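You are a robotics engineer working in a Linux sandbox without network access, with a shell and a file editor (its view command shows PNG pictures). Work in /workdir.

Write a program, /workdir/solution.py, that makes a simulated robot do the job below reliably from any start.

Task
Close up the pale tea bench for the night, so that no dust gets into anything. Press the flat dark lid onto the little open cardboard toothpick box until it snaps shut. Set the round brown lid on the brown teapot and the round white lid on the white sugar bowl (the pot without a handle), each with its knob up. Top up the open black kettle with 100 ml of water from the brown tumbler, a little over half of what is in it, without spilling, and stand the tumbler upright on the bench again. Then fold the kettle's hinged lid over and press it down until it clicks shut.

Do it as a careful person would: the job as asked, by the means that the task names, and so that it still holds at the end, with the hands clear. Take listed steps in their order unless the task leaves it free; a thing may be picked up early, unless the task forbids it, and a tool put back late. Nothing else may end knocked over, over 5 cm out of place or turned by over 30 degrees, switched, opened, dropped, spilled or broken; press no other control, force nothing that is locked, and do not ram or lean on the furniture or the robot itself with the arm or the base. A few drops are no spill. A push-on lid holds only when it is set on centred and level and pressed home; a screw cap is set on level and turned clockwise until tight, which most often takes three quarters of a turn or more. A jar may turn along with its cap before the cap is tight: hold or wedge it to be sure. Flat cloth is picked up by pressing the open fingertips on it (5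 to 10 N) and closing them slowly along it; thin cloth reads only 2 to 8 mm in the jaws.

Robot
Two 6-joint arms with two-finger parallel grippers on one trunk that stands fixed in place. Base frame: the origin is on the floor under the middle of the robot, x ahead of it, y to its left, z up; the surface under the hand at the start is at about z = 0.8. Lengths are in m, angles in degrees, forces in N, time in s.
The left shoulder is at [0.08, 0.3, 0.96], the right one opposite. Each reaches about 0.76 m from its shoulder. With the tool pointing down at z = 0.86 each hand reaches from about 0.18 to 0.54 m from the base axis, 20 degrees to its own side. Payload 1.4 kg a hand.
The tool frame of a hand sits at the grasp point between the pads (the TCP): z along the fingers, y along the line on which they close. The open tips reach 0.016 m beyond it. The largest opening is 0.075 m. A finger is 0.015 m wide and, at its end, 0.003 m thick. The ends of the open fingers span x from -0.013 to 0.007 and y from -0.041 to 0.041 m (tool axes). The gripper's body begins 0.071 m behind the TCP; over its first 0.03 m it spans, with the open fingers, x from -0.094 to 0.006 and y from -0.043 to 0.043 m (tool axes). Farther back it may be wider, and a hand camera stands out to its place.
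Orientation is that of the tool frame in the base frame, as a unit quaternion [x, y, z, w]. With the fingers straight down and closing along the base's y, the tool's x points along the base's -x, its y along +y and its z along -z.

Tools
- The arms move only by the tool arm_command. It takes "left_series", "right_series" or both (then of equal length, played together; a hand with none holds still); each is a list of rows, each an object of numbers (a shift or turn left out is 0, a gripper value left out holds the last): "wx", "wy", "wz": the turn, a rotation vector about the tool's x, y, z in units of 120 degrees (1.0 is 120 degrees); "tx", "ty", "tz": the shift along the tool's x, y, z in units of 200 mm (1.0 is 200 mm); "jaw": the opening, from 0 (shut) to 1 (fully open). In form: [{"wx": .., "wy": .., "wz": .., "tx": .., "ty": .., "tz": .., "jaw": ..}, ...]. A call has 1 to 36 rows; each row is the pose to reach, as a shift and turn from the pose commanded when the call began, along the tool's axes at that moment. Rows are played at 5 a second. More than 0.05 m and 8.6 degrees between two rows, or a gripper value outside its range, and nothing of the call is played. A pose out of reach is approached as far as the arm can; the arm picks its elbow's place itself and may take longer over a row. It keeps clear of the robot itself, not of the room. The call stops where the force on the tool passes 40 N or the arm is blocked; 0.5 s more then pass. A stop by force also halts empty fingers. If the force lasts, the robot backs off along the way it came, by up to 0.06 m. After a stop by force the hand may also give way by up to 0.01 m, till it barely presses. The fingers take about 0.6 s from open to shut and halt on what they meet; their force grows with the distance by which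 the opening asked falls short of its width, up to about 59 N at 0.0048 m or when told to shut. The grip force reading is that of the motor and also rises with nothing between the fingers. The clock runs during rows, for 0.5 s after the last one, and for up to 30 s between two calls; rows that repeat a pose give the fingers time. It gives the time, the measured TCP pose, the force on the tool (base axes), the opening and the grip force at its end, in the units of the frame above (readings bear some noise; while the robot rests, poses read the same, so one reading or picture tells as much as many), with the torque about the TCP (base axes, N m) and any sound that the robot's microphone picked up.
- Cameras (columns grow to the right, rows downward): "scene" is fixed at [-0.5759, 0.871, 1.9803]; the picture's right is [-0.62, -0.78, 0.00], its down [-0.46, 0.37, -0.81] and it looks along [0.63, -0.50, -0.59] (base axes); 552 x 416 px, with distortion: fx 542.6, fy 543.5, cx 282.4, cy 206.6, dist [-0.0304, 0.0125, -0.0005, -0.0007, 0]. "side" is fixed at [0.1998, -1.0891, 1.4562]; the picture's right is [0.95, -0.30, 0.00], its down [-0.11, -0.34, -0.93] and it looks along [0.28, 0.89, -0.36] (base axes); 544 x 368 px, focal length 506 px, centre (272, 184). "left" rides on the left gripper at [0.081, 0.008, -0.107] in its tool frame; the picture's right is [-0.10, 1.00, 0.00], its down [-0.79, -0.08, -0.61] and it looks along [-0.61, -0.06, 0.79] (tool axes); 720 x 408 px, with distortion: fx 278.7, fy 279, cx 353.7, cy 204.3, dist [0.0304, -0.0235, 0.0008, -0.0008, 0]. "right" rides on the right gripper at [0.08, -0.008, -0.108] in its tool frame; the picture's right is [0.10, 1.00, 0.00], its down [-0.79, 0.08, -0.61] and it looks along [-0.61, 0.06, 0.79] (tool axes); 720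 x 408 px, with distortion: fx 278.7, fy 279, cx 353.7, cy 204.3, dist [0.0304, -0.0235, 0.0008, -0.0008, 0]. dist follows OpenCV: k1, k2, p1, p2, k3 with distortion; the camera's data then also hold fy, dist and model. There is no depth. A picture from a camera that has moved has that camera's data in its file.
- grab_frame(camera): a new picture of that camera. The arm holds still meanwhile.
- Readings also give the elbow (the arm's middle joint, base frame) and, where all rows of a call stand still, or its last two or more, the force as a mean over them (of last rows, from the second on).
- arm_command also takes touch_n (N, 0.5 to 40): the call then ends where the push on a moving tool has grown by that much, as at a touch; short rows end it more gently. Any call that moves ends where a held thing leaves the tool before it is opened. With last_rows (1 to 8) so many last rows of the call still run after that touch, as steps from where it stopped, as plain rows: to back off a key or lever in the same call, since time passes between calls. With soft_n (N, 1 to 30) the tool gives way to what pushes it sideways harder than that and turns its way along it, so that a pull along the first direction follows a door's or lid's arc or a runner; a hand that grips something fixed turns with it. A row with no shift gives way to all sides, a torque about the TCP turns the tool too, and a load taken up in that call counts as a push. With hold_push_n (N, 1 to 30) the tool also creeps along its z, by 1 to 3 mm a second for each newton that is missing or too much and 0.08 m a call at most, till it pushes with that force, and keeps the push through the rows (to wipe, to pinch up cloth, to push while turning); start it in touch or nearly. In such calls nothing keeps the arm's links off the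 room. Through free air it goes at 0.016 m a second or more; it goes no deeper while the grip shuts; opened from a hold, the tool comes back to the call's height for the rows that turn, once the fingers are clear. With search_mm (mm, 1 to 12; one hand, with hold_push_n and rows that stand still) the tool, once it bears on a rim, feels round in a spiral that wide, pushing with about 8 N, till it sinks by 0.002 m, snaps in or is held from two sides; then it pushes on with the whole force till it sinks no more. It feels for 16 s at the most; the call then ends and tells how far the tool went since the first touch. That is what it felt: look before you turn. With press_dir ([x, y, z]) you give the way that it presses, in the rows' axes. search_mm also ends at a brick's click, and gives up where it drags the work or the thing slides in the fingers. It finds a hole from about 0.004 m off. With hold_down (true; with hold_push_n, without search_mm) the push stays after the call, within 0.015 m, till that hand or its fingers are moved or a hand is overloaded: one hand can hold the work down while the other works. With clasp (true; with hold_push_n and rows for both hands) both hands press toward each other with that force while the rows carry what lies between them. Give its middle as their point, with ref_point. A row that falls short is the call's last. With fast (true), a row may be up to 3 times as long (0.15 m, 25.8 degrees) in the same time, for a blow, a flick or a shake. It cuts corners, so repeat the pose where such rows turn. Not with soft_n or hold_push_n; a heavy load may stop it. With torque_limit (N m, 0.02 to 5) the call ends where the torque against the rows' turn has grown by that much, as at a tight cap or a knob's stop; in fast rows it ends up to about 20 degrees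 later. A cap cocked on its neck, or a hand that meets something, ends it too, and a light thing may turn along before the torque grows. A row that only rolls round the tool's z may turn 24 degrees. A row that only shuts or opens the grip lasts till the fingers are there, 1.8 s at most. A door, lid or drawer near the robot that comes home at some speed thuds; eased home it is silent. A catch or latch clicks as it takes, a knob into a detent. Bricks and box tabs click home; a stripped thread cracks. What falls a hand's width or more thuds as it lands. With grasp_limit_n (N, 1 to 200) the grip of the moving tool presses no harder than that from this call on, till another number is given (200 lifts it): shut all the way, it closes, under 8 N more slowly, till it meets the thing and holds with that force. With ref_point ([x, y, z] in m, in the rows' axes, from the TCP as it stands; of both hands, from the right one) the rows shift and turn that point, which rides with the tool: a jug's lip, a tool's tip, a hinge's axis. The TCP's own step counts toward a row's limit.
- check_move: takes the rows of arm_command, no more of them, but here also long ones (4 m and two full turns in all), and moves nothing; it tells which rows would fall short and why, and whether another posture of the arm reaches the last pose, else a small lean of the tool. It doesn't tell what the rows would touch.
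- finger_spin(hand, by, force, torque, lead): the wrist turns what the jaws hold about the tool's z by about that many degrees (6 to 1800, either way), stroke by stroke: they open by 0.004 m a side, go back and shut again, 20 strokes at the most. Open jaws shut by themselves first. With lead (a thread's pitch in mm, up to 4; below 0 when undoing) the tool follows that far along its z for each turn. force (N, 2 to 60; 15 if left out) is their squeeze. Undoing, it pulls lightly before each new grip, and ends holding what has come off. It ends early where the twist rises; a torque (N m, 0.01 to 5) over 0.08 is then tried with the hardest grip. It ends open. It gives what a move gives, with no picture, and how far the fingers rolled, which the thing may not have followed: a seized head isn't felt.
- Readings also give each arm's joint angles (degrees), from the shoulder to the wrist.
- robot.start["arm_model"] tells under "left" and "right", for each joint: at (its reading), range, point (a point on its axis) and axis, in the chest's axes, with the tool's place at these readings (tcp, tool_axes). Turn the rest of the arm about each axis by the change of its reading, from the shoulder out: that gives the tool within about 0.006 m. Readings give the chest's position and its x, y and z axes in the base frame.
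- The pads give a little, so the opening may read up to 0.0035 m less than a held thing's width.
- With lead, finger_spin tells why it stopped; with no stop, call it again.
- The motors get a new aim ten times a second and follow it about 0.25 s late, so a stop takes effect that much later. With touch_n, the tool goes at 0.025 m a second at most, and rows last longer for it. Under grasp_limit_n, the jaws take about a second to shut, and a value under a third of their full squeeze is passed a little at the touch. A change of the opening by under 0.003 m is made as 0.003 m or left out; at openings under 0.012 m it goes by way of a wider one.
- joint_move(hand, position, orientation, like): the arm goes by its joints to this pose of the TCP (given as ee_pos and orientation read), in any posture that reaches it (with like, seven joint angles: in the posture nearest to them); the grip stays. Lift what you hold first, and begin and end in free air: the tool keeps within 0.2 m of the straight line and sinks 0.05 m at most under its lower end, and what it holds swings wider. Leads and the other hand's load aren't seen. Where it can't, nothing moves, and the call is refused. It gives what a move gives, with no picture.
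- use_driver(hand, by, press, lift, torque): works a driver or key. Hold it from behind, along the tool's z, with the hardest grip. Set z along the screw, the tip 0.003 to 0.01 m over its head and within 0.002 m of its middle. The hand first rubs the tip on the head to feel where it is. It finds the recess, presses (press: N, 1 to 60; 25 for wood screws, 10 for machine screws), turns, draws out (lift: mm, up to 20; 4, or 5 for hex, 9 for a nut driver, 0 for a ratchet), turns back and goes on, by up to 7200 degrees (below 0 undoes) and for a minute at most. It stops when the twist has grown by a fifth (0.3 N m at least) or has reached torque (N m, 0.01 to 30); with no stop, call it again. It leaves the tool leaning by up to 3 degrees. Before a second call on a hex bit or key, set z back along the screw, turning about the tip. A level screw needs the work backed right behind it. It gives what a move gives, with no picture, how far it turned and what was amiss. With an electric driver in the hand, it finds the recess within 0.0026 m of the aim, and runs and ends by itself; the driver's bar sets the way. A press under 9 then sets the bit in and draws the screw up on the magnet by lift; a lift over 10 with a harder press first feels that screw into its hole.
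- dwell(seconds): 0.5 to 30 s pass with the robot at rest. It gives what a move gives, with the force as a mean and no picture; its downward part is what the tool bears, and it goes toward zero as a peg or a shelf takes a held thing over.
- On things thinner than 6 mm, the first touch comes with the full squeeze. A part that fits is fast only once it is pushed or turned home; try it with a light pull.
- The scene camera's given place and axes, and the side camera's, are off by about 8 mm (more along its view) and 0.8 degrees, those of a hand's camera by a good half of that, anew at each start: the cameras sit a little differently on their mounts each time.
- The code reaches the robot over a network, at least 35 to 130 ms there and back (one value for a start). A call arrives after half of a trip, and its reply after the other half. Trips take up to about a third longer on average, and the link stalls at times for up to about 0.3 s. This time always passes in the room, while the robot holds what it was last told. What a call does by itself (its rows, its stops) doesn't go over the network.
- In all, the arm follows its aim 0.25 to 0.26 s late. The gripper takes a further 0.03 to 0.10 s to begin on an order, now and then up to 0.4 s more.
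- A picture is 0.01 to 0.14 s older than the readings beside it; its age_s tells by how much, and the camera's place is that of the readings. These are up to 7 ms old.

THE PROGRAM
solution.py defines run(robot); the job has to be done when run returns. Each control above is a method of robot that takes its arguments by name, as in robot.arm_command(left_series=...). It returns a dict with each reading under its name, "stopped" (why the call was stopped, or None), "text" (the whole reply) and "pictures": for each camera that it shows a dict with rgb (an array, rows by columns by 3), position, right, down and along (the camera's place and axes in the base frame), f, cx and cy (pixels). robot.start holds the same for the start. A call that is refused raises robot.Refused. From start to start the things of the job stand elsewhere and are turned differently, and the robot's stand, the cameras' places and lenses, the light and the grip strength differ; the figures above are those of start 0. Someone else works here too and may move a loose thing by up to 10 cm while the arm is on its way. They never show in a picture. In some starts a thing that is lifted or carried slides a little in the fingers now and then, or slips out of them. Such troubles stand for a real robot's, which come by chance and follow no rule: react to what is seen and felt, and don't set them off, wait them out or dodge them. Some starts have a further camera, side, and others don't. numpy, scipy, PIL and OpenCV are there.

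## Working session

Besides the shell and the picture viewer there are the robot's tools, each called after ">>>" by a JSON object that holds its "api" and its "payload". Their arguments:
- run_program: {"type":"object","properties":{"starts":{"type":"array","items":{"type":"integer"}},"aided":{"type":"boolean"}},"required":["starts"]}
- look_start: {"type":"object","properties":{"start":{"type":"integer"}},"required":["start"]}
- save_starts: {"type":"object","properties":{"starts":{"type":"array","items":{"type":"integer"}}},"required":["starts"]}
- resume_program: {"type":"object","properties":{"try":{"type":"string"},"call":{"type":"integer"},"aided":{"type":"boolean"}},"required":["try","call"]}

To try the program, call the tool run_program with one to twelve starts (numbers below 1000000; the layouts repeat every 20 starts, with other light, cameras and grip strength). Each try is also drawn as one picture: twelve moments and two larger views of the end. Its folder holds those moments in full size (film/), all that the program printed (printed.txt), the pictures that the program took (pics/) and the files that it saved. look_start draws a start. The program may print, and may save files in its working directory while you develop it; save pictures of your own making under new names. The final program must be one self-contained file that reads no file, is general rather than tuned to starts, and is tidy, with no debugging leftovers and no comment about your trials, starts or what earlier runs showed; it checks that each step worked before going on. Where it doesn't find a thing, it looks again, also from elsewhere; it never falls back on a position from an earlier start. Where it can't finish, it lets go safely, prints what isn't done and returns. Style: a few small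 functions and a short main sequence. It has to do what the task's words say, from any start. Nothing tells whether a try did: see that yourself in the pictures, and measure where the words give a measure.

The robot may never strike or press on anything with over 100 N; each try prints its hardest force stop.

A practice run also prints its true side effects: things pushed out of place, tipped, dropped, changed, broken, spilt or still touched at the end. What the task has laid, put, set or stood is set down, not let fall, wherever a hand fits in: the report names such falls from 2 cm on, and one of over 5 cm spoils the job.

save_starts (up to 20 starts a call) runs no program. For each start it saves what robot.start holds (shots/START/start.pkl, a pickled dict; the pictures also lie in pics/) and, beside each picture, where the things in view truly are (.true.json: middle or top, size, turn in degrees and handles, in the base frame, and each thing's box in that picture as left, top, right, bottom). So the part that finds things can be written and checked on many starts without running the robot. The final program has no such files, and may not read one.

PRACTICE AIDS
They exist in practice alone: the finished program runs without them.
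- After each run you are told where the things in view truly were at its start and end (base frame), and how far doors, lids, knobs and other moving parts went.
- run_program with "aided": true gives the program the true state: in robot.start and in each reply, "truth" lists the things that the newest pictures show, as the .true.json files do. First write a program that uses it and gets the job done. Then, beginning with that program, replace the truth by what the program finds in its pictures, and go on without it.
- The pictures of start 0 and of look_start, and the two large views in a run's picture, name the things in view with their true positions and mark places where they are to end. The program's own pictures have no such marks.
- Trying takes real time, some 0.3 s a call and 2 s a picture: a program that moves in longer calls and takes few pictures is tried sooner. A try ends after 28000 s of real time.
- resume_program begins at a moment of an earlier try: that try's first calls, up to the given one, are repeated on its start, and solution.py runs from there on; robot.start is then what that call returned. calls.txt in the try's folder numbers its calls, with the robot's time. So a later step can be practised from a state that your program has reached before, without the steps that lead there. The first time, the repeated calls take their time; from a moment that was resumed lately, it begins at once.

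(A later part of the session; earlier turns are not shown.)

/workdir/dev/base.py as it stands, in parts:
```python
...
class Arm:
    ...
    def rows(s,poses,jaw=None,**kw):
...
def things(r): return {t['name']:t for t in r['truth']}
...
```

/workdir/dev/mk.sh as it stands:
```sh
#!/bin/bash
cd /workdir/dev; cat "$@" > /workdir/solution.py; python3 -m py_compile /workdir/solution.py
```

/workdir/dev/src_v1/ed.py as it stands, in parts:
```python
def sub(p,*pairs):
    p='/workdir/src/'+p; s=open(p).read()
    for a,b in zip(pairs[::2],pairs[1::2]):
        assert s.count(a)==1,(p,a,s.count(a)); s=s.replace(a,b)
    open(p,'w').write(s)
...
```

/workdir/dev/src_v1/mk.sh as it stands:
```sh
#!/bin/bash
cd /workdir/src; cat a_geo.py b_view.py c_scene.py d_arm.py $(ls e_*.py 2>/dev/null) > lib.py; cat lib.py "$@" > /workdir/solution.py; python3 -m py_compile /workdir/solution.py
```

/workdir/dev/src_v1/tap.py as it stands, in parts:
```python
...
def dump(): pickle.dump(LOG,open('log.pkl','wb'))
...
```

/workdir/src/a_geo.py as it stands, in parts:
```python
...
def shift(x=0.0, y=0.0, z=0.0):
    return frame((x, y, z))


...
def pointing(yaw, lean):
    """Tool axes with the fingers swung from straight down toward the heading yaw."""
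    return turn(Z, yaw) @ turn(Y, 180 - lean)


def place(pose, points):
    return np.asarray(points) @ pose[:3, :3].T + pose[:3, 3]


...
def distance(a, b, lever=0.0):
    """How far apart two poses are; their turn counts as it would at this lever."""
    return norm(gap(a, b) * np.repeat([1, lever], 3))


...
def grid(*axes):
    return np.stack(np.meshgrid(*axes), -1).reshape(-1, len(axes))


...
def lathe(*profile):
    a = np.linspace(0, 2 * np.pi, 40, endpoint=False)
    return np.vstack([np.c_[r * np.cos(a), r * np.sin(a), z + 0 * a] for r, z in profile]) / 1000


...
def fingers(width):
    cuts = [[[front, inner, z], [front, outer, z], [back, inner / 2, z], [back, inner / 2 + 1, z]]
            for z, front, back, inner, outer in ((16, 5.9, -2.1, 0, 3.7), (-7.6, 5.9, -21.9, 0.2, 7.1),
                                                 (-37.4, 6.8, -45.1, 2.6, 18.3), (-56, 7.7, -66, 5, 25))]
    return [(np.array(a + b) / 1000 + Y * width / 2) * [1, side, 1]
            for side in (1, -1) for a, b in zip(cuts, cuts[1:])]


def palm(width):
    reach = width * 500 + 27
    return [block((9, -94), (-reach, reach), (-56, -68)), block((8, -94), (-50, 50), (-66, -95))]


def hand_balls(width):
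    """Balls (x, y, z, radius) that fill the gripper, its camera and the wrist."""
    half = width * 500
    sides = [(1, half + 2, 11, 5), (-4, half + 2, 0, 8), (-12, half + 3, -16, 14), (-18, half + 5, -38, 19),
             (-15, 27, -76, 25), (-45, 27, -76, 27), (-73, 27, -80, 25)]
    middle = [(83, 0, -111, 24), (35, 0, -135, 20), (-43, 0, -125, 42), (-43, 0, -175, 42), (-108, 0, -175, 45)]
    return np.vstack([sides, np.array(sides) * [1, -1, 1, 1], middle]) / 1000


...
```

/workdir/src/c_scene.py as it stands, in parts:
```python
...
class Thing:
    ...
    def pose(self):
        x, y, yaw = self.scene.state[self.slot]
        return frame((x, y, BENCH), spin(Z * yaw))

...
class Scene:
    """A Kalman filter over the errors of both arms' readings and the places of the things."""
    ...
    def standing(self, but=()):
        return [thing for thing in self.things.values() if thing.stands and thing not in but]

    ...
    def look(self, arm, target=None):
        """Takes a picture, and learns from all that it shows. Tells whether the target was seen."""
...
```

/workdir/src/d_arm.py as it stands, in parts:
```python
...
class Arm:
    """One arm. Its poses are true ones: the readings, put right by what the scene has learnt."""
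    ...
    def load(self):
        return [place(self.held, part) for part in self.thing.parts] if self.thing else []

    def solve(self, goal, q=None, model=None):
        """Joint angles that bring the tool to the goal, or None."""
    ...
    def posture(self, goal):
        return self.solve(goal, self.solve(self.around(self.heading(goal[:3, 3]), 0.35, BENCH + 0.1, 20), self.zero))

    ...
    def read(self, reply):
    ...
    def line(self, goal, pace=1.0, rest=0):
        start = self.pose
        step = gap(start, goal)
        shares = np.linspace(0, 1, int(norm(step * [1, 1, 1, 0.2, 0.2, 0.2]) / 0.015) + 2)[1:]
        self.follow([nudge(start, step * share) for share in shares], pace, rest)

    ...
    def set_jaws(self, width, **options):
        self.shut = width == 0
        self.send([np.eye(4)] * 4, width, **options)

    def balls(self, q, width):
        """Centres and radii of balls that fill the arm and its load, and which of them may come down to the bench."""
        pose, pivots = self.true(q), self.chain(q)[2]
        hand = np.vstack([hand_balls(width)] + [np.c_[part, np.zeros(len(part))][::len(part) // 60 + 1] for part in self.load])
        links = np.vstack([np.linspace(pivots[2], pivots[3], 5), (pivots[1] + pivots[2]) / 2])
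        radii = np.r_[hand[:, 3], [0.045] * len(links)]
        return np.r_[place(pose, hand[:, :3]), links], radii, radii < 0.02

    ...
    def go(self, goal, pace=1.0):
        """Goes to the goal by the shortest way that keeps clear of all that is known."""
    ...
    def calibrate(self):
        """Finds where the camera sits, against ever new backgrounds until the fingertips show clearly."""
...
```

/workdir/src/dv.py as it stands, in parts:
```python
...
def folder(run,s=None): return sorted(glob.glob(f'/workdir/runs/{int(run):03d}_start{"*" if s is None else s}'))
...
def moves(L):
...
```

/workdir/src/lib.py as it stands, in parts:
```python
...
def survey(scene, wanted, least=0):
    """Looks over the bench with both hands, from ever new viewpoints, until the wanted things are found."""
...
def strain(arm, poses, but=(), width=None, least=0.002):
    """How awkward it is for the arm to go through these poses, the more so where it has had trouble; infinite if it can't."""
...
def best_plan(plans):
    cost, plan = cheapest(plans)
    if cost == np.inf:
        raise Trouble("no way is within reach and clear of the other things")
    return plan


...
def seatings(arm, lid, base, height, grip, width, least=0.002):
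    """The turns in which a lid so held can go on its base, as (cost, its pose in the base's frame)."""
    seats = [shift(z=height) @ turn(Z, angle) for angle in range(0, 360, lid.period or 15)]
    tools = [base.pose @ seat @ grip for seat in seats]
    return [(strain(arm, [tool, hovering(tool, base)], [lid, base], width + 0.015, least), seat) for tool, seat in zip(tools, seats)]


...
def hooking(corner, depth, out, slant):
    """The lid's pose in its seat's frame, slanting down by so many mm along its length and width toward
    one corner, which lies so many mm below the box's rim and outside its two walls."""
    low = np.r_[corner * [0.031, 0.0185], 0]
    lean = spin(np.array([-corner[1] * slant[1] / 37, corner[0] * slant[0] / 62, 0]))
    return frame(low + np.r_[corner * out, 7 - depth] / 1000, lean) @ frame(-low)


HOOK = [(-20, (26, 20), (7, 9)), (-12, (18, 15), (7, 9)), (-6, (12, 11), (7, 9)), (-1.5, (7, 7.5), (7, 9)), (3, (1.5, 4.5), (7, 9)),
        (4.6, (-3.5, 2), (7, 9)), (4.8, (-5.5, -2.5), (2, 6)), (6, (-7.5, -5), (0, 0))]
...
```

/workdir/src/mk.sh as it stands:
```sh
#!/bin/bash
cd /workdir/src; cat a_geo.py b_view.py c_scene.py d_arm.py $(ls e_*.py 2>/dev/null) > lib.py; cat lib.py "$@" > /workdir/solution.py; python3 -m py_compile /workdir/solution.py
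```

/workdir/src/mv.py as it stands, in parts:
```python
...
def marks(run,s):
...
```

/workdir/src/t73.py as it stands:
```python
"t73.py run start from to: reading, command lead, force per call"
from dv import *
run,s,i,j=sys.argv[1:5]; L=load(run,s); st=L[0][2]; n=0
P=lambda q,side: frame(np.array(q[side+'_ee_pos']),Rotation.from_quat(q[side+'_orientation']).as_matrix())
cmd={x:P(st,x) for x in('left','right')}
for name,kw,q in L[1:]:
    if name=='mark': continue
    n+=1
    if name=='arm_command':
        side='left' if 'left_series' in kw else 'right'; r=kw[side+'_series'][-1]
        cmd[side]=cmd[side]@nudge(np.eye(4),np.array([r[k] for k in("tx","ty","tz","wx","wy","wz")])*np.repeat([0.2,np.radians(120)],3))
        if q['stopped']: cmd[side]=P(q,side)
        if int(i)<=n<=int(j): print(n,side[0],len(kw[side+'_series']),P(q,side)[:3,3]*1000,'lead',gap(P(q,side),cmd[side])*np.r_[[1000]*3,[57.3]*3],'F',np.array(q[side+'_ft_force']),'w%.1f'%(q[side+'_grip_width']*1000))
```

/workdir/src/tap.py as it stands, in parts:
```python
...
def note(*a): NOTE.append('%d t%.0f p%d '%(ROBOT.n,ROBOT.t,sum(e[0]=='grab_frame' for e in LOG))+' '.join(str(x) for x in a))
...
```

View /workdir/view/a.png

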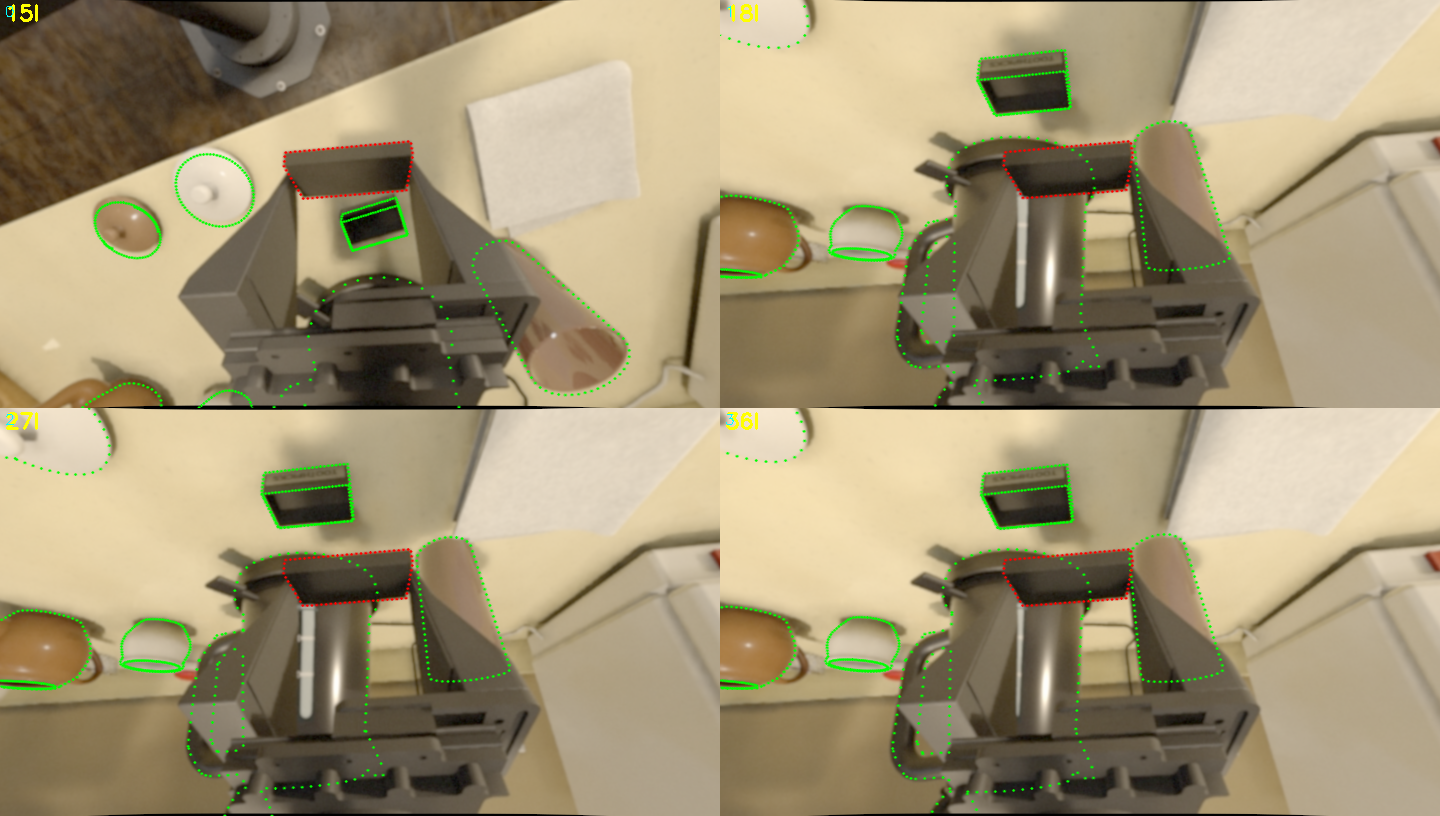

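```bash
cd /workdir/src; export OMP_NUM_THREADS=1; cat > t76.py <<'EOF'
from mv import *
run,s=sys.argv[1:3]; want=list(map(int,sys.argv[3:]))
for n,sc,a,T in marks(run,s):
    if n in want:
        box=sc.things['box']; a.snags=[]
        seat=box.pose@best_plan(seatings(a,a.thing,box,.013,inv(a.held),a.width))
        print('pic',n,{k:(t.pose[:2,3]*1000).round() for k,t in sc.things.items() if k in('kettle','tumbler','box')})
        for corner in grid([-1,1],[-1,1]):
            out=[]; way=[seat@hooking(corner,*stop)@inv(a.held) for stop in HOOK]
            for tool in way:
                q=a.posture(tool); c,r,low=a.balls(q,a.width)
                d={t.name:(t.distance(c)-r) for t in sc.standing([box])}; k=min(d,key=lambda k:d[k].min())
                out.append('%s%d:%.0f'%(k[:3],d[k].argmin(),d[k].min()*1000))
            print(corner,(seat[:2,:2]@corner).round(1),'%.1f'%strain(a,way[1::2],[box]),' '.join(out))
EOF
python3 t76.py 62 40 18 27 36; python3 t73.py 62 40 69 77;  python3 t73.py 62 40 100 108
```

```text
pic 18 {'box': array([437., 213.]), 'tumbler': array([535., 329.]), 'kettle': array([594., 166.])}
[-1 -1] [ 1. -1.] inf ket13:2 ket18:-2 ket18:-8 ket18:-9 ket18:-6 ket18:-3 ket18:25 ket12:42
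[ 1 -1] [1. 1.] 1.9 tum6:7 tum6:13 ket13:15 ket13:16 ket13:16 ket18:15 ket18:26 ket20:36
[-1  1] [-1. -1.] 2.9 ket19:53 ket19:48 ket19:44 ket19:40 ket20:39 ket20:43 ket9:43 ket9:34
[1 1] [-1.  1.] 4.9 ket1:42 ket2:41 ket2:47 ket3:43 ket19:44 ket19:38 ket19:35 ket20:33
pic 27 {'box': array([430., 212.]), 'tumbler': array([535., 329.]), 'kettle': array([594., 166.])}
[-1 -1] [ 1. -1.] inf ket18:6 ket18:-2 ket18:-5 ket18:-1 ket18:2 ket18:5 ket18:32 ket12:42
[ 1 -1] [1. 1.] 0.9 tum6:11 tum6:17 ket13:21 ket13:23 ket18:22 ket18:21 ket18:33 ket12:42
[-1  1] [-1. -1.] 3.4 sug8:54 sug9:52 ket19:51 ket19:48 ket19:45 ket19:43 ket20:45 ket9:41
[1 1] [-1.  1.] 5.5 ket1:43 ket2:41 ket3:47 ket3:43 ket19:45 ket19:43 ket19:37 ket20:34
pic 36 {'box': array([438., 219.]), 'tumbler': array([535., 329.]), 'kettle': array([595., 166.])}
[-1 -1] [ 1. -1.] inf ket13:-1 ket18:-2 ket18:-8 ket18:-8 ket18:-5 ket18:-1 ket18:27 ket12:42
[ 1 -1] [1. 1.] 3.9 tum6:4 tum6:8 tum6:13 tum6:17 ket13:18 ket13:18 ket18:28 ket20:40
[-1  1] [-1. -1.] 2.9 ket19:52 ket19:46 ket19:42 ket19:40 ket20:44 ket9:49 ket9:41 ket10:33
[1 1] [-1.  1.] 4.9 ket1:37 ket2:38 ket2:42 ket3:43 ket3:42 ket19:45 ket9:42 ket9:33
69 l 14 [456.2 240.7 877. ] lead [ 0.4  1.3 -5.8 -0.3  1.2 -0.1] F [-4.8 -0.2  1.7] w61.7
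70 l 4 [460.2 234.8 874.1] lead [-11.3  -0.7 -19.7  -0.4   3.5   0.3] F [1.  0.7 8.6] w61.7
71 l 5 [435.8 224.8 841.9] lead [-1.7 -1.8 -3.1 -0.3  0.5 -0. ] F [-2.6  1.4  0.3] w61.7
72 l 4 [443.1 220.8 852.1] lead [ 0.9 -0.6  5.4  0.1 -1.   0.1] F [ 3.7  0.4 -0.9] w61.7
73 l 3 [439.6 214.7 850. ] lead [ 1.2 -0.5  3.9 -0.  -0.6  0.3] F [ 3.   0.3 -1.1] w61.7
74 l 3 [437.9 210.2 848.7] lead [-1.4 -0.6 -4.2  0.1  0.6  0.1] F [-1.5  1.5  0.5] w61.7
75 l 6 [433.4 204.8 846.2] lead [-2.8 -0.6  0.4  0.   0.4 -0.1] F [ 5.2 -0.1 -0.2] w61.7
76 l 8 [427.6 201.8 846.6] lead [-7.5 -0.1 -4.8 -0.1  1.  -0.2] F [3.4 0.1 2.4] w61.7
77 l 4 [420.9 203.2 862.5] lead [ 2.2 -2.3  6.5 -0.6 -0.5 -0.3] F [ 0.4 -0.1 -1.9] w61.7
100 l 14 [393.8 180.4 874.8] lead [-1.1  0.4 -2.7  0.4  0.1  0.3] F [0.4 1.5 1.9] w61.7
101 l 3 [397.4 187.1 867.6] lead [-0.2  2.2 -2.8  0.4  0.2 -0.1] F [-0.8 -1.   2. ] w61.7
102 l 3 [402.6 196.  862.9] lead [-0.1  1.9 -3.7  0.2  0.7 -0.1] F [-1.8 -1.2  2.5] w61.7
103 l 3 [405.8 200.8 856.2] lead [ 2.   1.3 -0.9  0.   0.4  0.1] F [-1.3  0.   2.2] w61.7
104 l 3 [408.5 207.6 852.1] lead [ 1.2  1.  -1.4 -0.1  0.2  0.1] F [-1.8 -0.1  1. ] w61.7
105 l 2 [412.9 211.9 851.1] lead [ 0.3  0.9 -1.   0.   0.2  0. ] F [-1.3 -0.1  0.8] w61.7
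106 l 6 [423.1 214.3 851.7] lead [-0.1  1.7 -2.5  0.1  1.   0.1] F [-4.5  0.4  0.1] w61.7
107 l 10 [429.8 216.2 845.5] lead [-3.1  4.3 -7.4  0.5  1.8  0.3] F [-4.1  0.4  3.4] w61.7
108 l 4 [427.3 219.1 863.8] lead [ 2.4  0.7  5.7 -0.2 -0.6  0.3] F [ 0.9 -0.5 -2.9] w61.7
```

```bash
cd /workdir/src; export OMP_NUM_THREADS=1; cat > t77.py <<'EOF'
"distance of the drawn hand parts to things at given calls (state of a picture)"
from mv import *
run,s,pic=sys.argv[1:4]; calls=list(map(int,sys.argv[4:]))
R={n:q for n,a,kw,q in moves(load(run,s))}
def dense(p):
    i,j=np.triu_indices(len(p),1); return np.vstack([p[i]+(p[j]-p[i])*t for t in np.linspace(0,1,21)])
for n,sc,a,T in marks(run,s):
    if n==int(pic):
        for c in calls:
            a.read(R[c]); out=[]
            for name in ('tumbler','kettle'):
                t=sc.things[name]; P=np.vstack([dense(p) for p in fingers(a.width)+palm(a.width)]); d=t.distance(place(a.pose,P))
                cc,r,low=a.balls(a.q,a.width); e=t.distance(cc)-r
                out.append('%s parts %.0f at %s; ball%d %.0f'%(name,d.min()*1000,P[d.argmin()]*1000,e.argmin(),e.min()*1000))
            print(c,' | '.join(out))
EOF
python3 t77.py 62 40 18 69 70 71 72 73 74 75 76; python3 t77.py 62 40 27 105 106 107; python3 t77.py 62 40 36 130 131 132 133 134 135 136
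```

```text
69 tumbler parts 7 at [-63.1  57.8 -56. ]; ball6 10 | kettle parts 2 at [-94.  -57.8 -56. ]; ball13 16
70 tumbler parts 6 at [-68.2  57.8 -56. ]; ball6 13 | kettle parts -3 at [-94.  -57.8 -56. ]; ball13 12
71 tumbler parts 6 at [-94.   57.8 -68. ]; ball6 18 | kettle parts 7 at [-94.  -57.8 -56. ]; ball18 18
72 tumbler parts 8 at [-94.   57.8 -68. ]; ball6 21 | kettle parts 5 at [-94.  -57.8 -56. ]; ball13 15
73 tumbler parts 16 at [-94.   57.8 -68. ]; ball6 28 | kettle parts 9 at [-94.  -57.8 -56. ]; ball18 17
74 tumbler parts 20 at [-94.   57.8 -68. ]; ball6 32 | kettle parts 10 at [-94.  -52.1 -56. ]; ball18 15
75 tumbler parts 34 at [-94.   57.8 -56. ]; ball6 49 | kettle parts 22 at [-94.  -40.5 -56. ]; ball18 26
76 tumbler parts 48 at [-94.   57.8 -56. ]; ball6 66 | kettle parts 36 at [-41.6 -32.  -32.9]; ball20 33
105 tumbler parts 78 at [-94.   57.8 -56. ]; ball21 91 | kettle parts 56 at [ -2.1 -30.8  16. ]; ball20 45
106 tumbler parts 59 at [-94.   57.8 -56. ]; ball6 78 | kettle parts 48 at [-21.9 -30.9  -7.6]; ball20 44
107 tumbler parts 38 at [-94.   57.8 -56. ]; ball6 56 | kettle parts 42 at [-37.3 -35.5 -37.4]; ball9 39
130 tumbler parts 10 at [-57.9  57.8 -56. ]; ball5 15 | kettle parts 2 at [-94.  -57.8 -56. ]; ball13 18
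131 tumbler parts 8 at [-57.9  57.8 -56. ]; ball6 13 | kettle parts -2 at [-94.  -57.8 -56. ]; ball13 15
132 tumbler parts 7 at [-68.2  57.8 -56. ]; ball6 15 | kettle parts -2 at [-94.  -57.8 -56. ]; ball13 13
133 tumbler parts 8 at [-83.7  57.8 -56. ]; ball6 22 | kettle parts 1 at [-94.  -57.8 -56. ]; ball13 13
134 tumbler parts 9 at [-94.   57.8 -56. ]; ball6 25 | kettle parts 3 at [-94.  -57.8 -56. ]; ball13 13
135 tumbler parts 17 at [-94.   57.8 -67.4]; ball6 28 | kettle parts 1 at [-94.  -52.1 -56. ]; ball13 9
136 tumbler parts 17 at [-94.   57.8 -67.4]; ball6 29 | kettle parts 3 at [-94.  -52.1 -56. ]; ball13 10
```

```bash
cd /workdir/src; export OMP_NUM_THREADS=1; cat > t78.py <<'EOF'
"when did things truly move"
from dv import *
run,s=sys.argv[1:3]; names=sys.argv[3:] or ['smoked tumbler','kettle']; last={}
for n,a,kw,q in moves(load(run,s)):
    for t in q.get('truth',[]) or []:
        if t['name'] in names:
            k=(tuple(t['centre']),t['yaw'],t['tilt'])
            if last.get(t['name'])!=k and n<int(os.environ.get('TO',9999)): print(n,t['name'],k)
            last[t['name']]=k
EOF
sed -i '2i import os' t78.py; TO=200 python3 t78.py 62 40; ls ../runs/062_start40/film | head -20; cat ../runs/062_start40/calls.txt | sed -n 128,137p | cut -c1-150
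```

```text
1 smoked tumbler ((0.53, 0.33, 0.865), 90.0, 0)
1 kettle ((0.59, 0.137, 0.914), -90.0, 0)
69 smoked tumbler ((0.531, 0.33, 0.865), 91.0, 1)
70 smoked tumbler ((0.532, 0.328, 0.866), 94.0, 1)
70 kettle ((0.59, 0.136, 0.914), -90.0, 0)
71 smoked tumbler ((0.531, 0.329, 0.865), 94.0, 0)
130 smoked tumbler ((0.537, 0.328, 0.867), 95.0, 5)
131 smoked tumbler ((0.538, 0.327, 0.867), 97.0, 5)
132 smoked tumbler ((0.536, 0.323, 0.867), 98.0, 5)
133 smoked tumbler ((0.535, 0.32, 0.868), 99.0, 7)
133 kettle ((0.591, 0.136, 0.914), -90.0, 0)
134 smoked tumbler ((0.536, 0.318, 0.868), 99.0, 8)
134 kettle ((0.591, 0.135, 0.914), -89.0, 0)
135 smoked tumbler ((0.532, 0.328, 0.865), 98.0, 0)
135 kettle ((0.593, 0.133, 0.914), -88.0, 0)
00_0s.png
01_31s.png
02_57s.png
03_92s.png
04_119s.png
05_148s.png
06_186s.png
07_230s.png
08_287s.png
09_403s.png
10_501s.png
11_608s.png
128 167.8 s grab_frame
129 168.9 s dwell
130 172.4 s arm_command
131 174.0 s arm_command
132 176.0 s arm_command
133 177.8 s arm_command
134 179.6 s arm_command
135 180.8 s arm_command
136 182.2 s arm_command
137 183.4 s arm_command
```

```bash
cd /workdir/src; export OMP_NUM_THREADS=1; cat > t79.py <<'EOF'
from mv import *
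run,s='62','40'
R={n:q for n,a,kw,q in moves(load(run,s))}
for n,sc,a,T in marks(run,s):
    for pic,calls in ((18,[69,70]),(36,[130,133,135])):
      if n==pic:
        for c in calls:
            a.read(R[c]); t=sc.things['tumbler']; rim=place(inv(a.pose)@t.pose,lathe((33.3,130)))*1000
            k=np.argsort(np.abs(rim[:,1]))[0]; print(c,'rim',*[rim[(k+i)%40].round() for i in(-8,-4,0,4,8)],'down',(inv(a.pose)[:3,:3]@-Z).round(2).tolist())
            kk=sc.things['kettle']; P=np.vstack([lathe((np.interp(z,[22,115,211.5],[78.5,69.5,58.5]),z)) for z in range(30,211,10)]); P=place(inv(a.pose)@kk.pose,P)*1000
            print('   kettle',*[P[(np.abs(P[:,2]-z)<8)][np.argmin(norm(P[(np.abs(P[:,2]-z)<8)][:,:2]-[-45,0],axis=1))].round() for z in(-30,-50,-70,-90,-110,-130) if (np.abs(P[:,2]-z)<8).any()])
EOF
python3 t79.py; cat dv.py | head -50
```

```text
69 rim [-60.  72. -53.] [-72.  56. -47.] [-90.  50. -42.] [-109.   57.  -37.] [-121.   73.  -36.] down [0.26, 0.12, 0.96]
   kettle [-93. -39. -30.] [-100.  -43.  -48.] [-107.  -46.  -67.] [-114.  -50.  -85.] [-121.  -54. -104.]
70 rim [-58.  76. -55.] [-70.  60. -49.] [-88.  54. -43.] [-107.   60.  -38.] [-119.   77.  -37.] down [0.28, 0.11, 0.95]
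   kettle [-87. -34. -23.] [-89. -46. -42.] [-106.  -42.  -69.] [-113.  -46.  -88.] [-120.  -49. -106.]
130 rim [-56.  66. -47.] [-67.  49. -42.] [-85.  43. -36.] [-104.   49.  -31.] [-116.   66.  -29.] down [0.28, 0.12, 0.95]
   kettle [-94. -38. -23.] [-94. -50. -42.] [-105.  -55.  -70.] [-113.  -59.  -88.]
133 rim [-64.  85. -57.] [-75.  68. -52.] [-94.  62. -45.] [-112.   69.  -39.] [-124.   86.  -37.] down [0.33, 0.11, 0.94]
   kettle [-92. -25. -25.] [-100.  -29.  -43.] [-112.  -34.  -70.] [-116.  -46.  -89.] [-124.  -49. -107.]
135 rim [-73.  96. -78.] [-84.  80. -73.] [-103.   74.  -66.] [-121.   81.  -61.] [-133.   98.  -59.] down [0.3, 0.12, 0.94]
   kettle [-89. -19. -27.] [-97. -22. -45.] [-105.  -26.  -63.] [-117.  -31.  -90.] [-125.  -34. -108.] [-133.  -38. -127.]
import sys,glob,pickle,time; sys.path.insert(0,'/workdir/dev')
from lib import *
from vw import sheet,plot
np.set_printoptions(precision=1,suppress=True,linewidth=200)
NAMES={'kettle':'kettle base','teapot':'brown teapot','tumbler':'smoked tumbler','teapot lid':'teapot lid','sugar lid':'sugar bowl lid','sugar bowl':'sugar bowl','box lid':'toothpick box lid','box':'empty toothpick box'}
MD=np.r_[[1000]*3,[57.3]*3]
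def folder(run,s=None): return sorted(glob.glob(f'/workdir/runs/{int(run):03d}_start{"*" if s is None else s}'))
def load(run,s=None): return pickle.load(open(folder(run,s)[0]+'/log.pkl','rb'))
def runstarts(run): return sorted(int(d.split('start')[1]) for d in folder(run))
def decode(r): return {**r,'pictures':{c:{**p,'rgb':cv2.imdecode(p['rgb'],1)} for c,p in r['pictures'].items()}}
class Fake:
    def __init__(s,st): s.start=st
    def dwell(s,seconds): return None
    def grab_frame(s,camera): return decode(s.frame)
_read=Arm.read
Arm.read=lambda a,r: r and _read(a,r)
def replay(L):
    "yields (scene, arm, truth) at each picture; arm.picture() gives it"
    r=Fake(L[0][2]); sc=Scene(); arms={s:Arm(r,sc,s) for s in('left','right')}; T={t['name']:t for t in r.start.get('truth',[])}
    for name,kw,q in L[1:]:
        if name=='mark': continue
        for t in q.get('truth',[]) or []: T[t['name']]=t
        if name=='grab_frame':
            if kw['camera'] in arms: r.frame=q; yield sc,arms[kw['camera']],T
        elif 'left_ee_pos' in q:
            for a in arms.values(): a.read(q)
def dots(im,uv,col):
    for u,v in uv:
        if abs(u)<900 and abs(v)<900: cv2.circle(im,(int(u*16),int(v*16)),12,col,-1,cv2.LINE_AA,4)
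def show(v,sc=None,parts=(),gamma=.7):
    im=(255*(np.clip(v.rgb,0,255)/255.)**gamma).astype(np.uint8)
    for P in ([t.solids() for t in sc.standing()] if sc else [])+list(parts): dots(im,v.project(v.outline(P,70)[0]),(0,255,0))
    return im
def terr(t,T):
    u=T.get(NAMES[t.name])
    if not u: return np.full(3,np.nan)
    c=np.array(u['centre'][:2]); 
    if t.name=='teapot': c=c+.003*np.array([np.cos(np.radians(u['yaw'])),np.sin(np.radians(u['yaw']))])
    dy=(np.degrees(t.scene.state[t.slot][2])-u['yaw']+t.period/2)%t.period-t.period/2 if t.period else 0
    return np.r_[(t.pose[:2,3]-c)*1000,dy]
def pics(run,s=None): return [decode(q)['pictures'][kw['camera']]['rgb'] for n,kw,q in load(run,s) if n=='grab_frame']
def gam(i,g=.6): return (255*(i/255.)**g).astype(np.uint8)
def moves(L):
    "yields (index, arm, kw, reply) after each arm_command, with arm.command tracked"
    r=Fake(L[0][2]); sc=Scene(); arms={s:Arm(r,sc,s) for s in('left','right')}; n=0
    for name,kw,q in L[1:]:
        if name=='mark': continue
        n+=1
        if 'left_ee_pos' in q:
            for a in arms.values(): a.read(q)
```

```bash
cd /workdir/src; cat x20.py | head -12; cat > x22.py <<'EOF'

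def experiment(robot):
    sc=Scene(); arms=[Arm(robot,sc,s) for s in('left','right')]
    for a in arms: a.calibrate()
    survey(sc,sc.things.values(),least=3); a=arms[0]; t=sc.things['tumbler']; out=[]
    def state(): u=TRUTH['smoked tumbler']; return np.r_[np.array(u['centre'])*1000,u['tilt'],u['yaw']]
    for width in (.062,.015):
        a.set_jaws(width)
        for phi in (0,30,60,90,-30,-60,-90):
            a.go(shift(t.pose[0,3]-.14,t.pose[1,3],.9)@pointing(0,10)); sc.look(a,t); sc.look(a,t); s0=state(); p0=t.pose
            for z in (-25,-35,-45,-55,-70,-90):
                tp=shift(*(state()-s0)[:2]/1000)@p0; sc.state[t.slot[:2]]=tp[:2,3]
                pose=lambda d: shift(tp[0,3]-d,tp[1,3],.93+z/1000)@pointing(phi,0)@shift(.044)
                def room(p):
                    c,r,_=a.balls(a.solve(p),a.width); return (t.distance(c)-r).min()
                try:
                    d=.06
                    while room(pose(d))<.034: d+=.003
                    a.go(pose(d+.005)); ref=state()
                    for _ in range(22):
                        d-=.0025; a.line(pose(d),.4)
                        if np.abs(state()-ref)[:4].max()>.9: break
                    rim=place(inv(a.pose)@tp,Z*.13); out.append((a.width,phi,z,inv(a.pose)@tp,room(a.pose)))
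                    note('RES w%.0f phi%d z%d'%(a.width*1000,phi,z),rim*1000,'room %.0f'%(room(a.pose)*1000),state()-ref)
                    a.line(pose(d+.035),.6)
                except (Trouble,TypeError) as e: note('RES',phi,z,e)
    pickle.dump(out,open('probe.pkl','wb'))
_run=experiment
EOF
./mk.sh tap.py x22.py
```

```text
def rel():
    l,b=TRUTH['toothpick box lid'],TRUTH['empty toothpick box']; return np.r_[spin(-Z*np.radians(b['yaw']))@(np.array(l['centre'])-b['centre'])*1000-[0,0,7],(l['yaw']-b['yaw']+90)%180-90,l['tilt']]
def trials(sc,arm):
    box=sc.things['box']; home=box.pose[:3,3]; felt=0; line=arm.line
    for k in range(N):
        seat=rise(bring_over(arm,box,.013),felt); zs=[]
        def spy(tool,*a,**kw): line(tool,*a,**kw); zs.append(np.r_[rel(),-mm(arm.pose,tool)[2],((arm.pose@arm.held)@shift(z=.004))[2,3]*1000-817-rel()[2],arm.slack*1000])
        arm.line=spy; h=hook_on(arm,box,seat); arm.line=line; zs=np.array(zs); r=rel()
        note('\n',zs[3:]); text='felt %.1f h %.1f'%(felt*1000,h*1000),r.round().astype(int),'bias %.1f'%zs[:5,6].mean(),'dz',zs[4:,5].round().astype(int)
        if h>.0037: felt=np.clip(felt+h-.0066,-.002,.002)
        if r[2]<4.5:
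            if k==N-1: text+=('snap',press(arm,'snap',18))
```

>>> {"api": "run_program", "payload": {"starts": [48], "aided": true}}

```text
start 48: the program ran to its end; ended at 1734 s after 1913 calls; force stops 0; side effects: none; picture: runs/063_start48/film.png
truly, at the start (base frame, m): empty toothpick box middle [0.366, 0.134, 0.81], turned 55.0 degrees; teapot lid middle [0.439, -0.142, 0.816], turned 4.0 degrees; brown teapot middle [0.417, -0.281, 0.847], turned 163.0 degrees; sugar bowl lid middle [0.376, 0.024, 0.818], turned 70.0 degrees; sugar bowl middle [0.617, -0.053, 0.832], turned 69.0 degrees; smoked tumbler middle [0.48, 0.33, 0.865], turned 90.0 degrees; kettle middle [0.54, 0.137, 0.914], turned -90.0 degrees; tea bench top [0.48, -0.1, 0.8], turned 90.0 degrees; kettle lid middle [0.541, 0.115, 1.072], turned to 82.0 degrees (shut 0.0, open 82.0); toothpick box lid middle [0.33, 0.23, 0.804], turned 90.0 degrees; white guest towel middle [0.374, 0.39, 0.812], its own corners [[0.428, 0.328, 0.803], [0.431, 0.333, 0.809], [0.453, 0.347, 0.807], [0.429, 0.326, 0.819]], 29% lying open; blue teacup middle [0.4, -0.5, 0.836], turned -140.0 degrees; kettle switch middle [0.443, 0.113, 0.838], turned to 0.0 degrees (shut 0.0, open 14.0); kettle base middle [0.54, 0.168, 0.811], turned -90.0 degrees; tea tray middle [0.44, -0.59, 0.825], turned 90.0 degrees; towel warmer switch middle [0.488, 0.59, 0.834], turned to -7.0 degrees (shut -7.0, open 7.0)
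truly, at the end (base frame, m): empty toothpick box middle [0.366, 0.134, 0.81], turned 55.0 degrees; teapot lid middle [0.439, -0.142, 0.816], turned 4.0 degrees; brown teapot middle [0.417, -0.281, 0.847], turned 163.0 degrees; sugar bowl lid middle [0.376, 0.024, 0.818], turned 70.0 degrees; sugar bowl middle [0.617, -0.053, 0.832], turned 69.0 degrees; smoked tumbler middle [0.481, 0.331, 0.865], turned 88.0 degrees; kettle middle [0.54, 0.137, 0.914], turned -90.0 degrees; tea bench top [0.48, -0.1, 0.8], turned 90.0 degrees; kettle lid middle [0.541, 0.115, 1.072], turned to 82.0 degrees (shut 0.0, open 82.0); white guest towel middle [0.354, 0.39, 0.812], its own corners [[0.403, 0.325, 0.803], [0.406, 0.329, 0.809], [0.43, 0.342, 0.807], [0.404, 0.323, 0.819]], 29% lying open; toothpick box lid middle [0.33, 0.23, 0.804], turned 90.0 degrees; towel warmer switch middle [0.488, 0.59, 0.834], turned to -7.0 degrees (shut -7.0, open 7.0); kettle base middle [0.54, 0.168, 0.811], turned -90.0 degrees; kettle switch middle [0.443, 0.113, 0.838], turned to 0.0 degrees (shut 0.0, open 14.0); blue teacup middle [0.4, -0.5, 0.836], turned -140.0 degrees; towel chest top drawer middle [0.465, 0.66, 0.646], slid to 0.0 (shut 0.0, open 0.37)
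truly, parts that move: kettle lid turns from 0 (shut) to 82 (open) degrees: 82 at the start, 82 to 82 on the way, 82 at the end; kettle switch turns from 0 (shut) to 14 (open) degrees: 0 at the start, 0 to 0 on the way, 0 at the end; towel warmer switch turns from -7 (shut) to 7 (open) degrees: -7 at the start, -7 to -7 on the way, -7 at the end; towel chest top drawer slides from 0 (shut) to 370 (open) mm: 0 at the start, 0 to 0 on the way, 0 at the end
```

```bash
cd /workdir/runs; grep RES 063_start48/notes.txt | cut -d' ' -f5- | sed 's/  */ /g' | cut -c1-80
```

```text
w62 phi0 z-25 [-91.4 0.6 -25.5] room 24 [0. 0. 0. 0. 0.]
w62 phi0 z-35 [-94.9 0.6 -35.6] room 13 [0. 0. 0. 0. 0.]
w62 phi0 z-45 [-101.2 -0.8 -45.5] room 9 [0. 0. 0. 0. 0.]
w62 phi0 z-55 [-103.7 0.7 -55.7] room -1 [0. 0. 0. 0. 0.]
w62 phi0 z-70 [-121.9 0.5 -69.3] room -0 [2. 0. 1. 2. 0.]
w62 phi0 z-90 [-124.4 1.1 -90.5] room -1 [1. 0. 0. 1. 0.]
w62 phi30 z-25 [-97.9 -31.6 -24.9] room 24 [0. 0. 0. 0. 0.]
w62 phi30 z-35 [-99.8 -31.4 -35.2] room 14 [0. 0. 0. 0. 0.]
w62 phi30 z-45 [-103.3 -34.4 -44.5] room 7 [0. 0. 0. 0. 0.]
w62 phi30 z-55 [-123.7 -46. -54.5] room 3 [1. 0. 0. 0. 0.]
w62 phi30 z-70 [-124.4 -45.9 -69.5] room -1 [1. 0. 0. 1. 0.]
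w62 phi30 z-90 [-122. -44.6 -90. ] room -6 [2. 0. 1. 2. 1.]
w62 phi60 z-25 [-74.7 -53.2 -25.5] room 10 [0. 0. 0. 0. 0.]
w62 phi60 z-35 [-78.5 -60.1 -33.7] room 13 [1. 0. 0. 1. 0.]
w62 phi60 z-45 [-86.5 -74.7 -43.6] room 11 [ 1. -1. 1. 1. 0.]
w62 phi60 z-55 [-91.6 -81.4 -54.3] room 6 [ 3. -1. 1. 2. 0.]
w62 phi60 z-70 [-93.4 -84.5 -70.9] room 5 [ 1. -1. 0. 1. 0.]
w62 phi60 z-90 [-93.3 -85.6 -90.9] room 4 [ 0. -1. 0. 0. 0.]
w62 phi90 z-25 [-43.7 -73.5 -24.7] room -3 [1. 0. 0. 1. 0.]
w62 phi90 z-35 [-43.7 -75. -33.5] room -5 [2. 0. 1. 2. 0.]
w62 phi90 z-45 [-42.7 -77. -45.2] room -4 [ 2. -1. 1. 1. 0.]
w62 phi90 z-55 [-43.7 -82.7 -53.8] room 1 [2. 0. 1. 2. 0.]
w62 phi90 z-70 [-44. -82.2 -69.3] room -4 [3. 0. 1. 2. 0.]
w62 phi90 z-90 [-44.7 -85.5 -91. ] room -1 [1. 0. 0. 0. 0.]
w62 phi-30 z-25 [-97.9 30.5 -24.3] room 25 [0. 0. 0. 0. 0.]
w62 phi-30 z-35 [-99.3 33.9 -35.2] room 14 [0. 0. 0. 0. 0.]
w62 phi-30 z-45 [-103.7 33.7 -44.7] room 8 [0. 0. 0. 0. 0.]
w62 phi-30 z-55 [-122.6 45.6 -55.2] room 2 [1. 0. 0. 1. 0.]
w62 phi-30 z-70 [-121.5 45. -69.6] room -4 [ 2. 0. 1. 1. -1.]
w62 phi-30 z-90 [-119.3 43.7 -89.7] room -9 [ 3. 0. 1. 2. -2.]
w62 phi-60 z-25 [-75. 53. -25.5] room 10 [0. 0. 0. 0. 0.]
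w62 phi-60 z-35 [-78.4 56.8 -32.8] room 12 [ 2. 1. 1. 2. -1.]
w62 phi-60 z-45 [-86.8 74.5 -44.1] room 11 [1. 0. 0. 1. 0.]
w62 phi-60 z-55 [-92.9 84.5 -54.7] room 9 [1. 0. 0. 1. 0.]
w62 phi-60 z-70 [-90.4 82.3 -69.1] room 2 [2. 0. 1. 2. 0.]
w62 phi-60 z-90 [-89.5 77.9 -89.4] room -5 [5. 1. 2. 4. 0.]
w62 phi-90 z-25 [-43.5 69.3 -23.2] room -4 [2. 0. 1. 2. 0.]
w62 phi-90 z-35 [-43.8 75.4 -33.7] room -4 [1. 0. 0. 1. 0.]
w62 phi-90 z-45 [-43.9 76.6 -44.9] room -4 [1. 0. 0. 1. 0.]
w62 phi-90 z-55 [-44.1 77.8 -51.5] room -3 [3. 0. 1. 3. 1.]
w62 phi-90 z-70 [-43.7 83.4 -71. ] room -3 [1. 0. 0. 1. 0.]
w62 phi-90 z-90 [-44.4 79.8 -89.9] room -7 [3. 0. 1. 2. 0.]
w15 phi0 z-25 [-89.8 0.1 -24.9] room 23 [0. 0. 0. 0. 0.]
w15 phi0 z-35 [-94.1 0.4 -34.7] room 14 [0. 0. 0. 0. 0.]
w15 phi0 z-45 [-100.3 -0.5 -44.9] room 10 [0. 0. 0. 0. 0.]
w15 phi0 z-55 [-119.9 0.4 -56.1] room 2 [1. 0. 0. 0. 0.]
w15 phi0 z-70 [-122.6 -0.2 -70.7] room 0 [1. 0. 0. 0. 0.]
w15 phi0 z-90 [-122.2 -0.3 -90.7] room -2 [1. 0. 0. 0. 0.]
w15 phi30 z-25 [-98.6 -31.9 -25.5] room 24 [0. 0. 0. 0. 0.]
w15 phi30 z-35 [-100.1 -32.6 -35. ] room 14 [0. 0. 0. 0. 0.]
w15 phi30 z-45 [-104.4 -33.6 -44.9] room 8 [0. 0. 0. 0. 0.]
w15 phi30 z-55 [-116.6 -42.2 -56.5] room -1 [2. 0. 1. 1. 0.]
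w15 phi30 z-70 [-118.4 -41.1 -69.3] room -8 [ 2. -1. 1. 1. 0.]
w15 phi30 z-90 [-118.6 -43. -90.2] room -10 [1. 0. 0. 0. 0.]
w15 phi60 z-25 [-75.9 -53.8 -24.4] room 21 [0. 0. 0. 0. 0.]
w15 phi60 z-35 [-77.1 -55. -35.4] room 14 [0. 0. 0. 0. 0.]
w15 phi60 z-45 [-77.4 -58.4 -44.2] room 5 [0. 0. 0. 0. 0.]
w15 phi60 z-55 [-80.4 -62.1 -54.3] room -4 [ 1. -1. 0. 0. 0.]
w15 phi60 z-70 [-81.4 -67. -69.6] room -14 [0. 0. 0. 0. 0.]
w15 phi60 z-90 [-83.9 -70.6 -90.5] room -13 [1. 0. 0. 1. 0.]
w15 phi90 z-25 [-43.5 -52.5 -24.7] room -1 [0. 0. 0. 0. 0.]
w15 phi90 z-35 [-44. -56.2 -34.8] room -1 [0. 0. 0. 0. 0.]
w15 phi90 z-45 [-43. -62.4 -45.1] room 3 [0. 0. 0. 0. 0.]
w15 phi90 z-55 [-43.9 -64.7 -55.8] room -7 [0. 0. 0. 0. 0.]
w15 phi90 z-70 [-44.1 -69.4 -69.7] room -16 [0. 0. 0. 0. 0.]
w15 phi90 z-90 [-44. -68.2 -90.1] room -19 [0. 0. 0. 0. 0.]
w15 phi-30 z-25 [-96.8 31.2 -24.4] room 24 [0. 0. 0. 0. 0.]
w15 phi-30 z-35 [-101. 33.2 -36.4] room 13 [0. 0. 0. 0. 0.]
w15 phi-30 z-45 [-102.7 32.4 -44.8] room 7 [0. 0. 0. 0. 0.]
w15 phi-30 z-55 [-116.3 40.6 -54.5] room 0 [2. 0. 1. 2. 0.]
w15 phi-30 z-70 [-118.3 43.3 -70.3] room -7 [1. 0. 0. 0. 0.]
w15 phi-30 z-90 [-117.7 42.1 -91.5] room -11 [1. 0. 0. 0. 0.]
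w15 phi-60 z-25 [-74. 52.7 -25.6] room 19 [0. 0. 0. 0. 0.]
w15 phi-60 z-35 [-76.6 56.5 -35.2] room 14 [0. 0. 0. 0. 0.]
w15 phi-60 z-45 [-78.3 59.4 -44.6] room 4 [0. 0. 0. 0. 0.]
w15 phi-60 z-55 [-80.1 61.9 -54.4] room -4 [1. 0. 0. 0. 0.]
w15 phi-60 z-70 [-82.7 68.4 -69.6] room -13 [0. 0. 0. 0. 0.]
w15 phi-60 z-90 [-81.6 66.5 -89.5] room -18 [0. 0. 0. 0. 0.]
w15 phi-90 z-25 [-44.5 54.1 -25.8] room 0 [0. 0. 0. 0. 0.]
w15 phi-90 z-35 [-44.4 56.6 -35.4] room -1 [0. 0. 0. 0. 0.]
w15 phi-90 z-45 [-43.8 62.6 -44.9] room 4 [0. 0. 0. 0. 0.]
w15 phi-90 z-55 [-43.9 65.5 -55.5] room -6 [0. 0. 0. 0. 0.]
w15 phi-90 z-70 [-43.2 67.6 -69.6] room -18 [0. 0. 0. 0. 0.]
w15 phi-90 z-90 [-42.9 68.5 -89.8] room -18 [0. 0. 0. 0. 0.]
```

```bash
cd /workdir/src; grep -l "plan_lid" t*.py | tr '\n' ' '; cat > t80.py <<'EOF'
from dv import *
P=pickle.load(open(folder(63,48)[0]+'/probe.pkl','rb')); N=[l for l in open(folder(63,48)[0]+'/notes.txt') if 'RES' in l]
t=Scene().things['tumbler']; rows={}
for (w,phi,z,pose,room),l in zip(P,N):
    mv=np.array(l.split('[')[-1].strip(' ]\n').split(),float); B=hand_balls(w)
    d=(t.distance(place(inv(pose),B[:,:3]))-B[:,3]).min()*1000
    rows.setdefault((round(w*1000),phi),[]).append('%4.0f%s'%(d+(1.5*mv[0] if mv[:4].any() else 0),'*' if mv[:4].any() else ' '))
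for k,v in rows.items(): print('%10s'%str(k),*v)
EOF
cat > /tmp/p.py <<'EOF'
from ed import *
sub('a_geo.py','''(-18, half + 5, -38, 19),
             (-15''','''(-18, half + 5, -38, 19),
             (-44, half + 2, -40, 15), (-60, half + 4, -52, 16), (-76, half + 5, -62, 17), (-6, half + 9, -56, 16),
             (-15''')
EOF
PYTHONPATH=. python3 /tmp/p.py; ./mk.sh tap.py; python3 t80.py
```

```text
t6.py    (62, 0)  476   486   495   506   522*  542*
  (62, 30)  475   485   495   506*  521*  543*
  (62, 60)  475   485*  495*  509*  522*  541*
  (62, 90)  476*  486*  498*  506*  524*  542*
 (62, -30)  474   485   495   506*  523*  544*
 (62, -60)  476   486*  495*  506*  522*  547*
 (62, -90)  476*  486*  496*  507*  522*  545*
   (15, 0)  475   485   495   508*  522*  542*
  (15, 30)  475   485   495   509*  523*  542*
  (15, 60)  475   486   494   506*  520   541*
  (15, 90)  475   485   495   506   520   540 
 (15, -30)  474   486   495   508*  521*  543*
 (15, -60)  476   485   495   506*  519   539 
 (15, -90)  476   485   495   505   520   540 
```

```bash
cd /workdir/src; sed -i 's/place(inv(pose),B/place(t.pose@inv(pose),B/' t80.py; python3 t80.py; cat t6.py
```

```text
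   (62, 0)   11     4    -1    -4     3*    1*
  (62, 30)   10     1    -4     2*    0*   -3*
  (62, 60)   -0    -1*    2*    4*    3*    3*
  (62, 90)   -1*   -2*   -1*    4*    1*    0*
 (62, -30)   10     1    -3     1*   -1*   -4*
 (62, -60)   -1    -1*    2*    4*    1*    2*
 (62, -90)   -1*   -3*   -3*    1*   -2*   -3*
   (15, 0)    3     1    -5    -2*   -0*   -1*
  (15, 30)   11     1     0     2*   -5*   -8*
  (15, 60)   10     2     1    -3*  -14   -11*
  (15, 90)   -1    -1     3    -7   -16   -19 
 (15, -30)   11     2     0     3*   -6*   -9*
 (15, -60)    8     4     2    -3*  -13   -18 
 (15, -90)    0    -1     4    -6   -18   -18 
from t2 import *
def world(s):
    r=Fake(truth.start(s)); sc=Scene(); arms=[Arm(r,sc,x) for x in('left','right')]; setall(sc,truth.truth(s))
    for a in arms: a.q=a.solve(a.home)
    for t in sc.things.values(): t.sure=True
    return sc
if __name__=='__main__':
  for s in truth.starts():
    sc=world(s); T=sc.things; t0=time.time(); o=[]
    for l,b,h in(('box lid','box',.013),('teapot lid','teapot',.087),('sugar lid','sugar bowl',.058)):
        try: p=plan_lid(sc,T[l],T[b],h); o.append((p[0].side[0],round(180-tilt(p[1])),round(p[2]*1000))); T[l].stands=False; cover(T[b],T[l],h)
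        except Trouble: o.append('FAIL')
    try: p=plan_pour(sc,T['tumbler'],T['kettle']); o.append((p[0].side[0],p[2],len(list(islice(mouth_views(p[0],T['tumbler']),9)))))
    except Trouble: o.append('FAIL')
    try: p=plan_fold(sc,T['kettle']); o.append((p[0].side[0],round(180-tilt(p[1])),round(np.degrees(np.arctan2(p[1][1,2],p[1][0,2])))))
    except Trouble: o.append('FAIL')
    print(s,*o,round(time.time()-t0))
```

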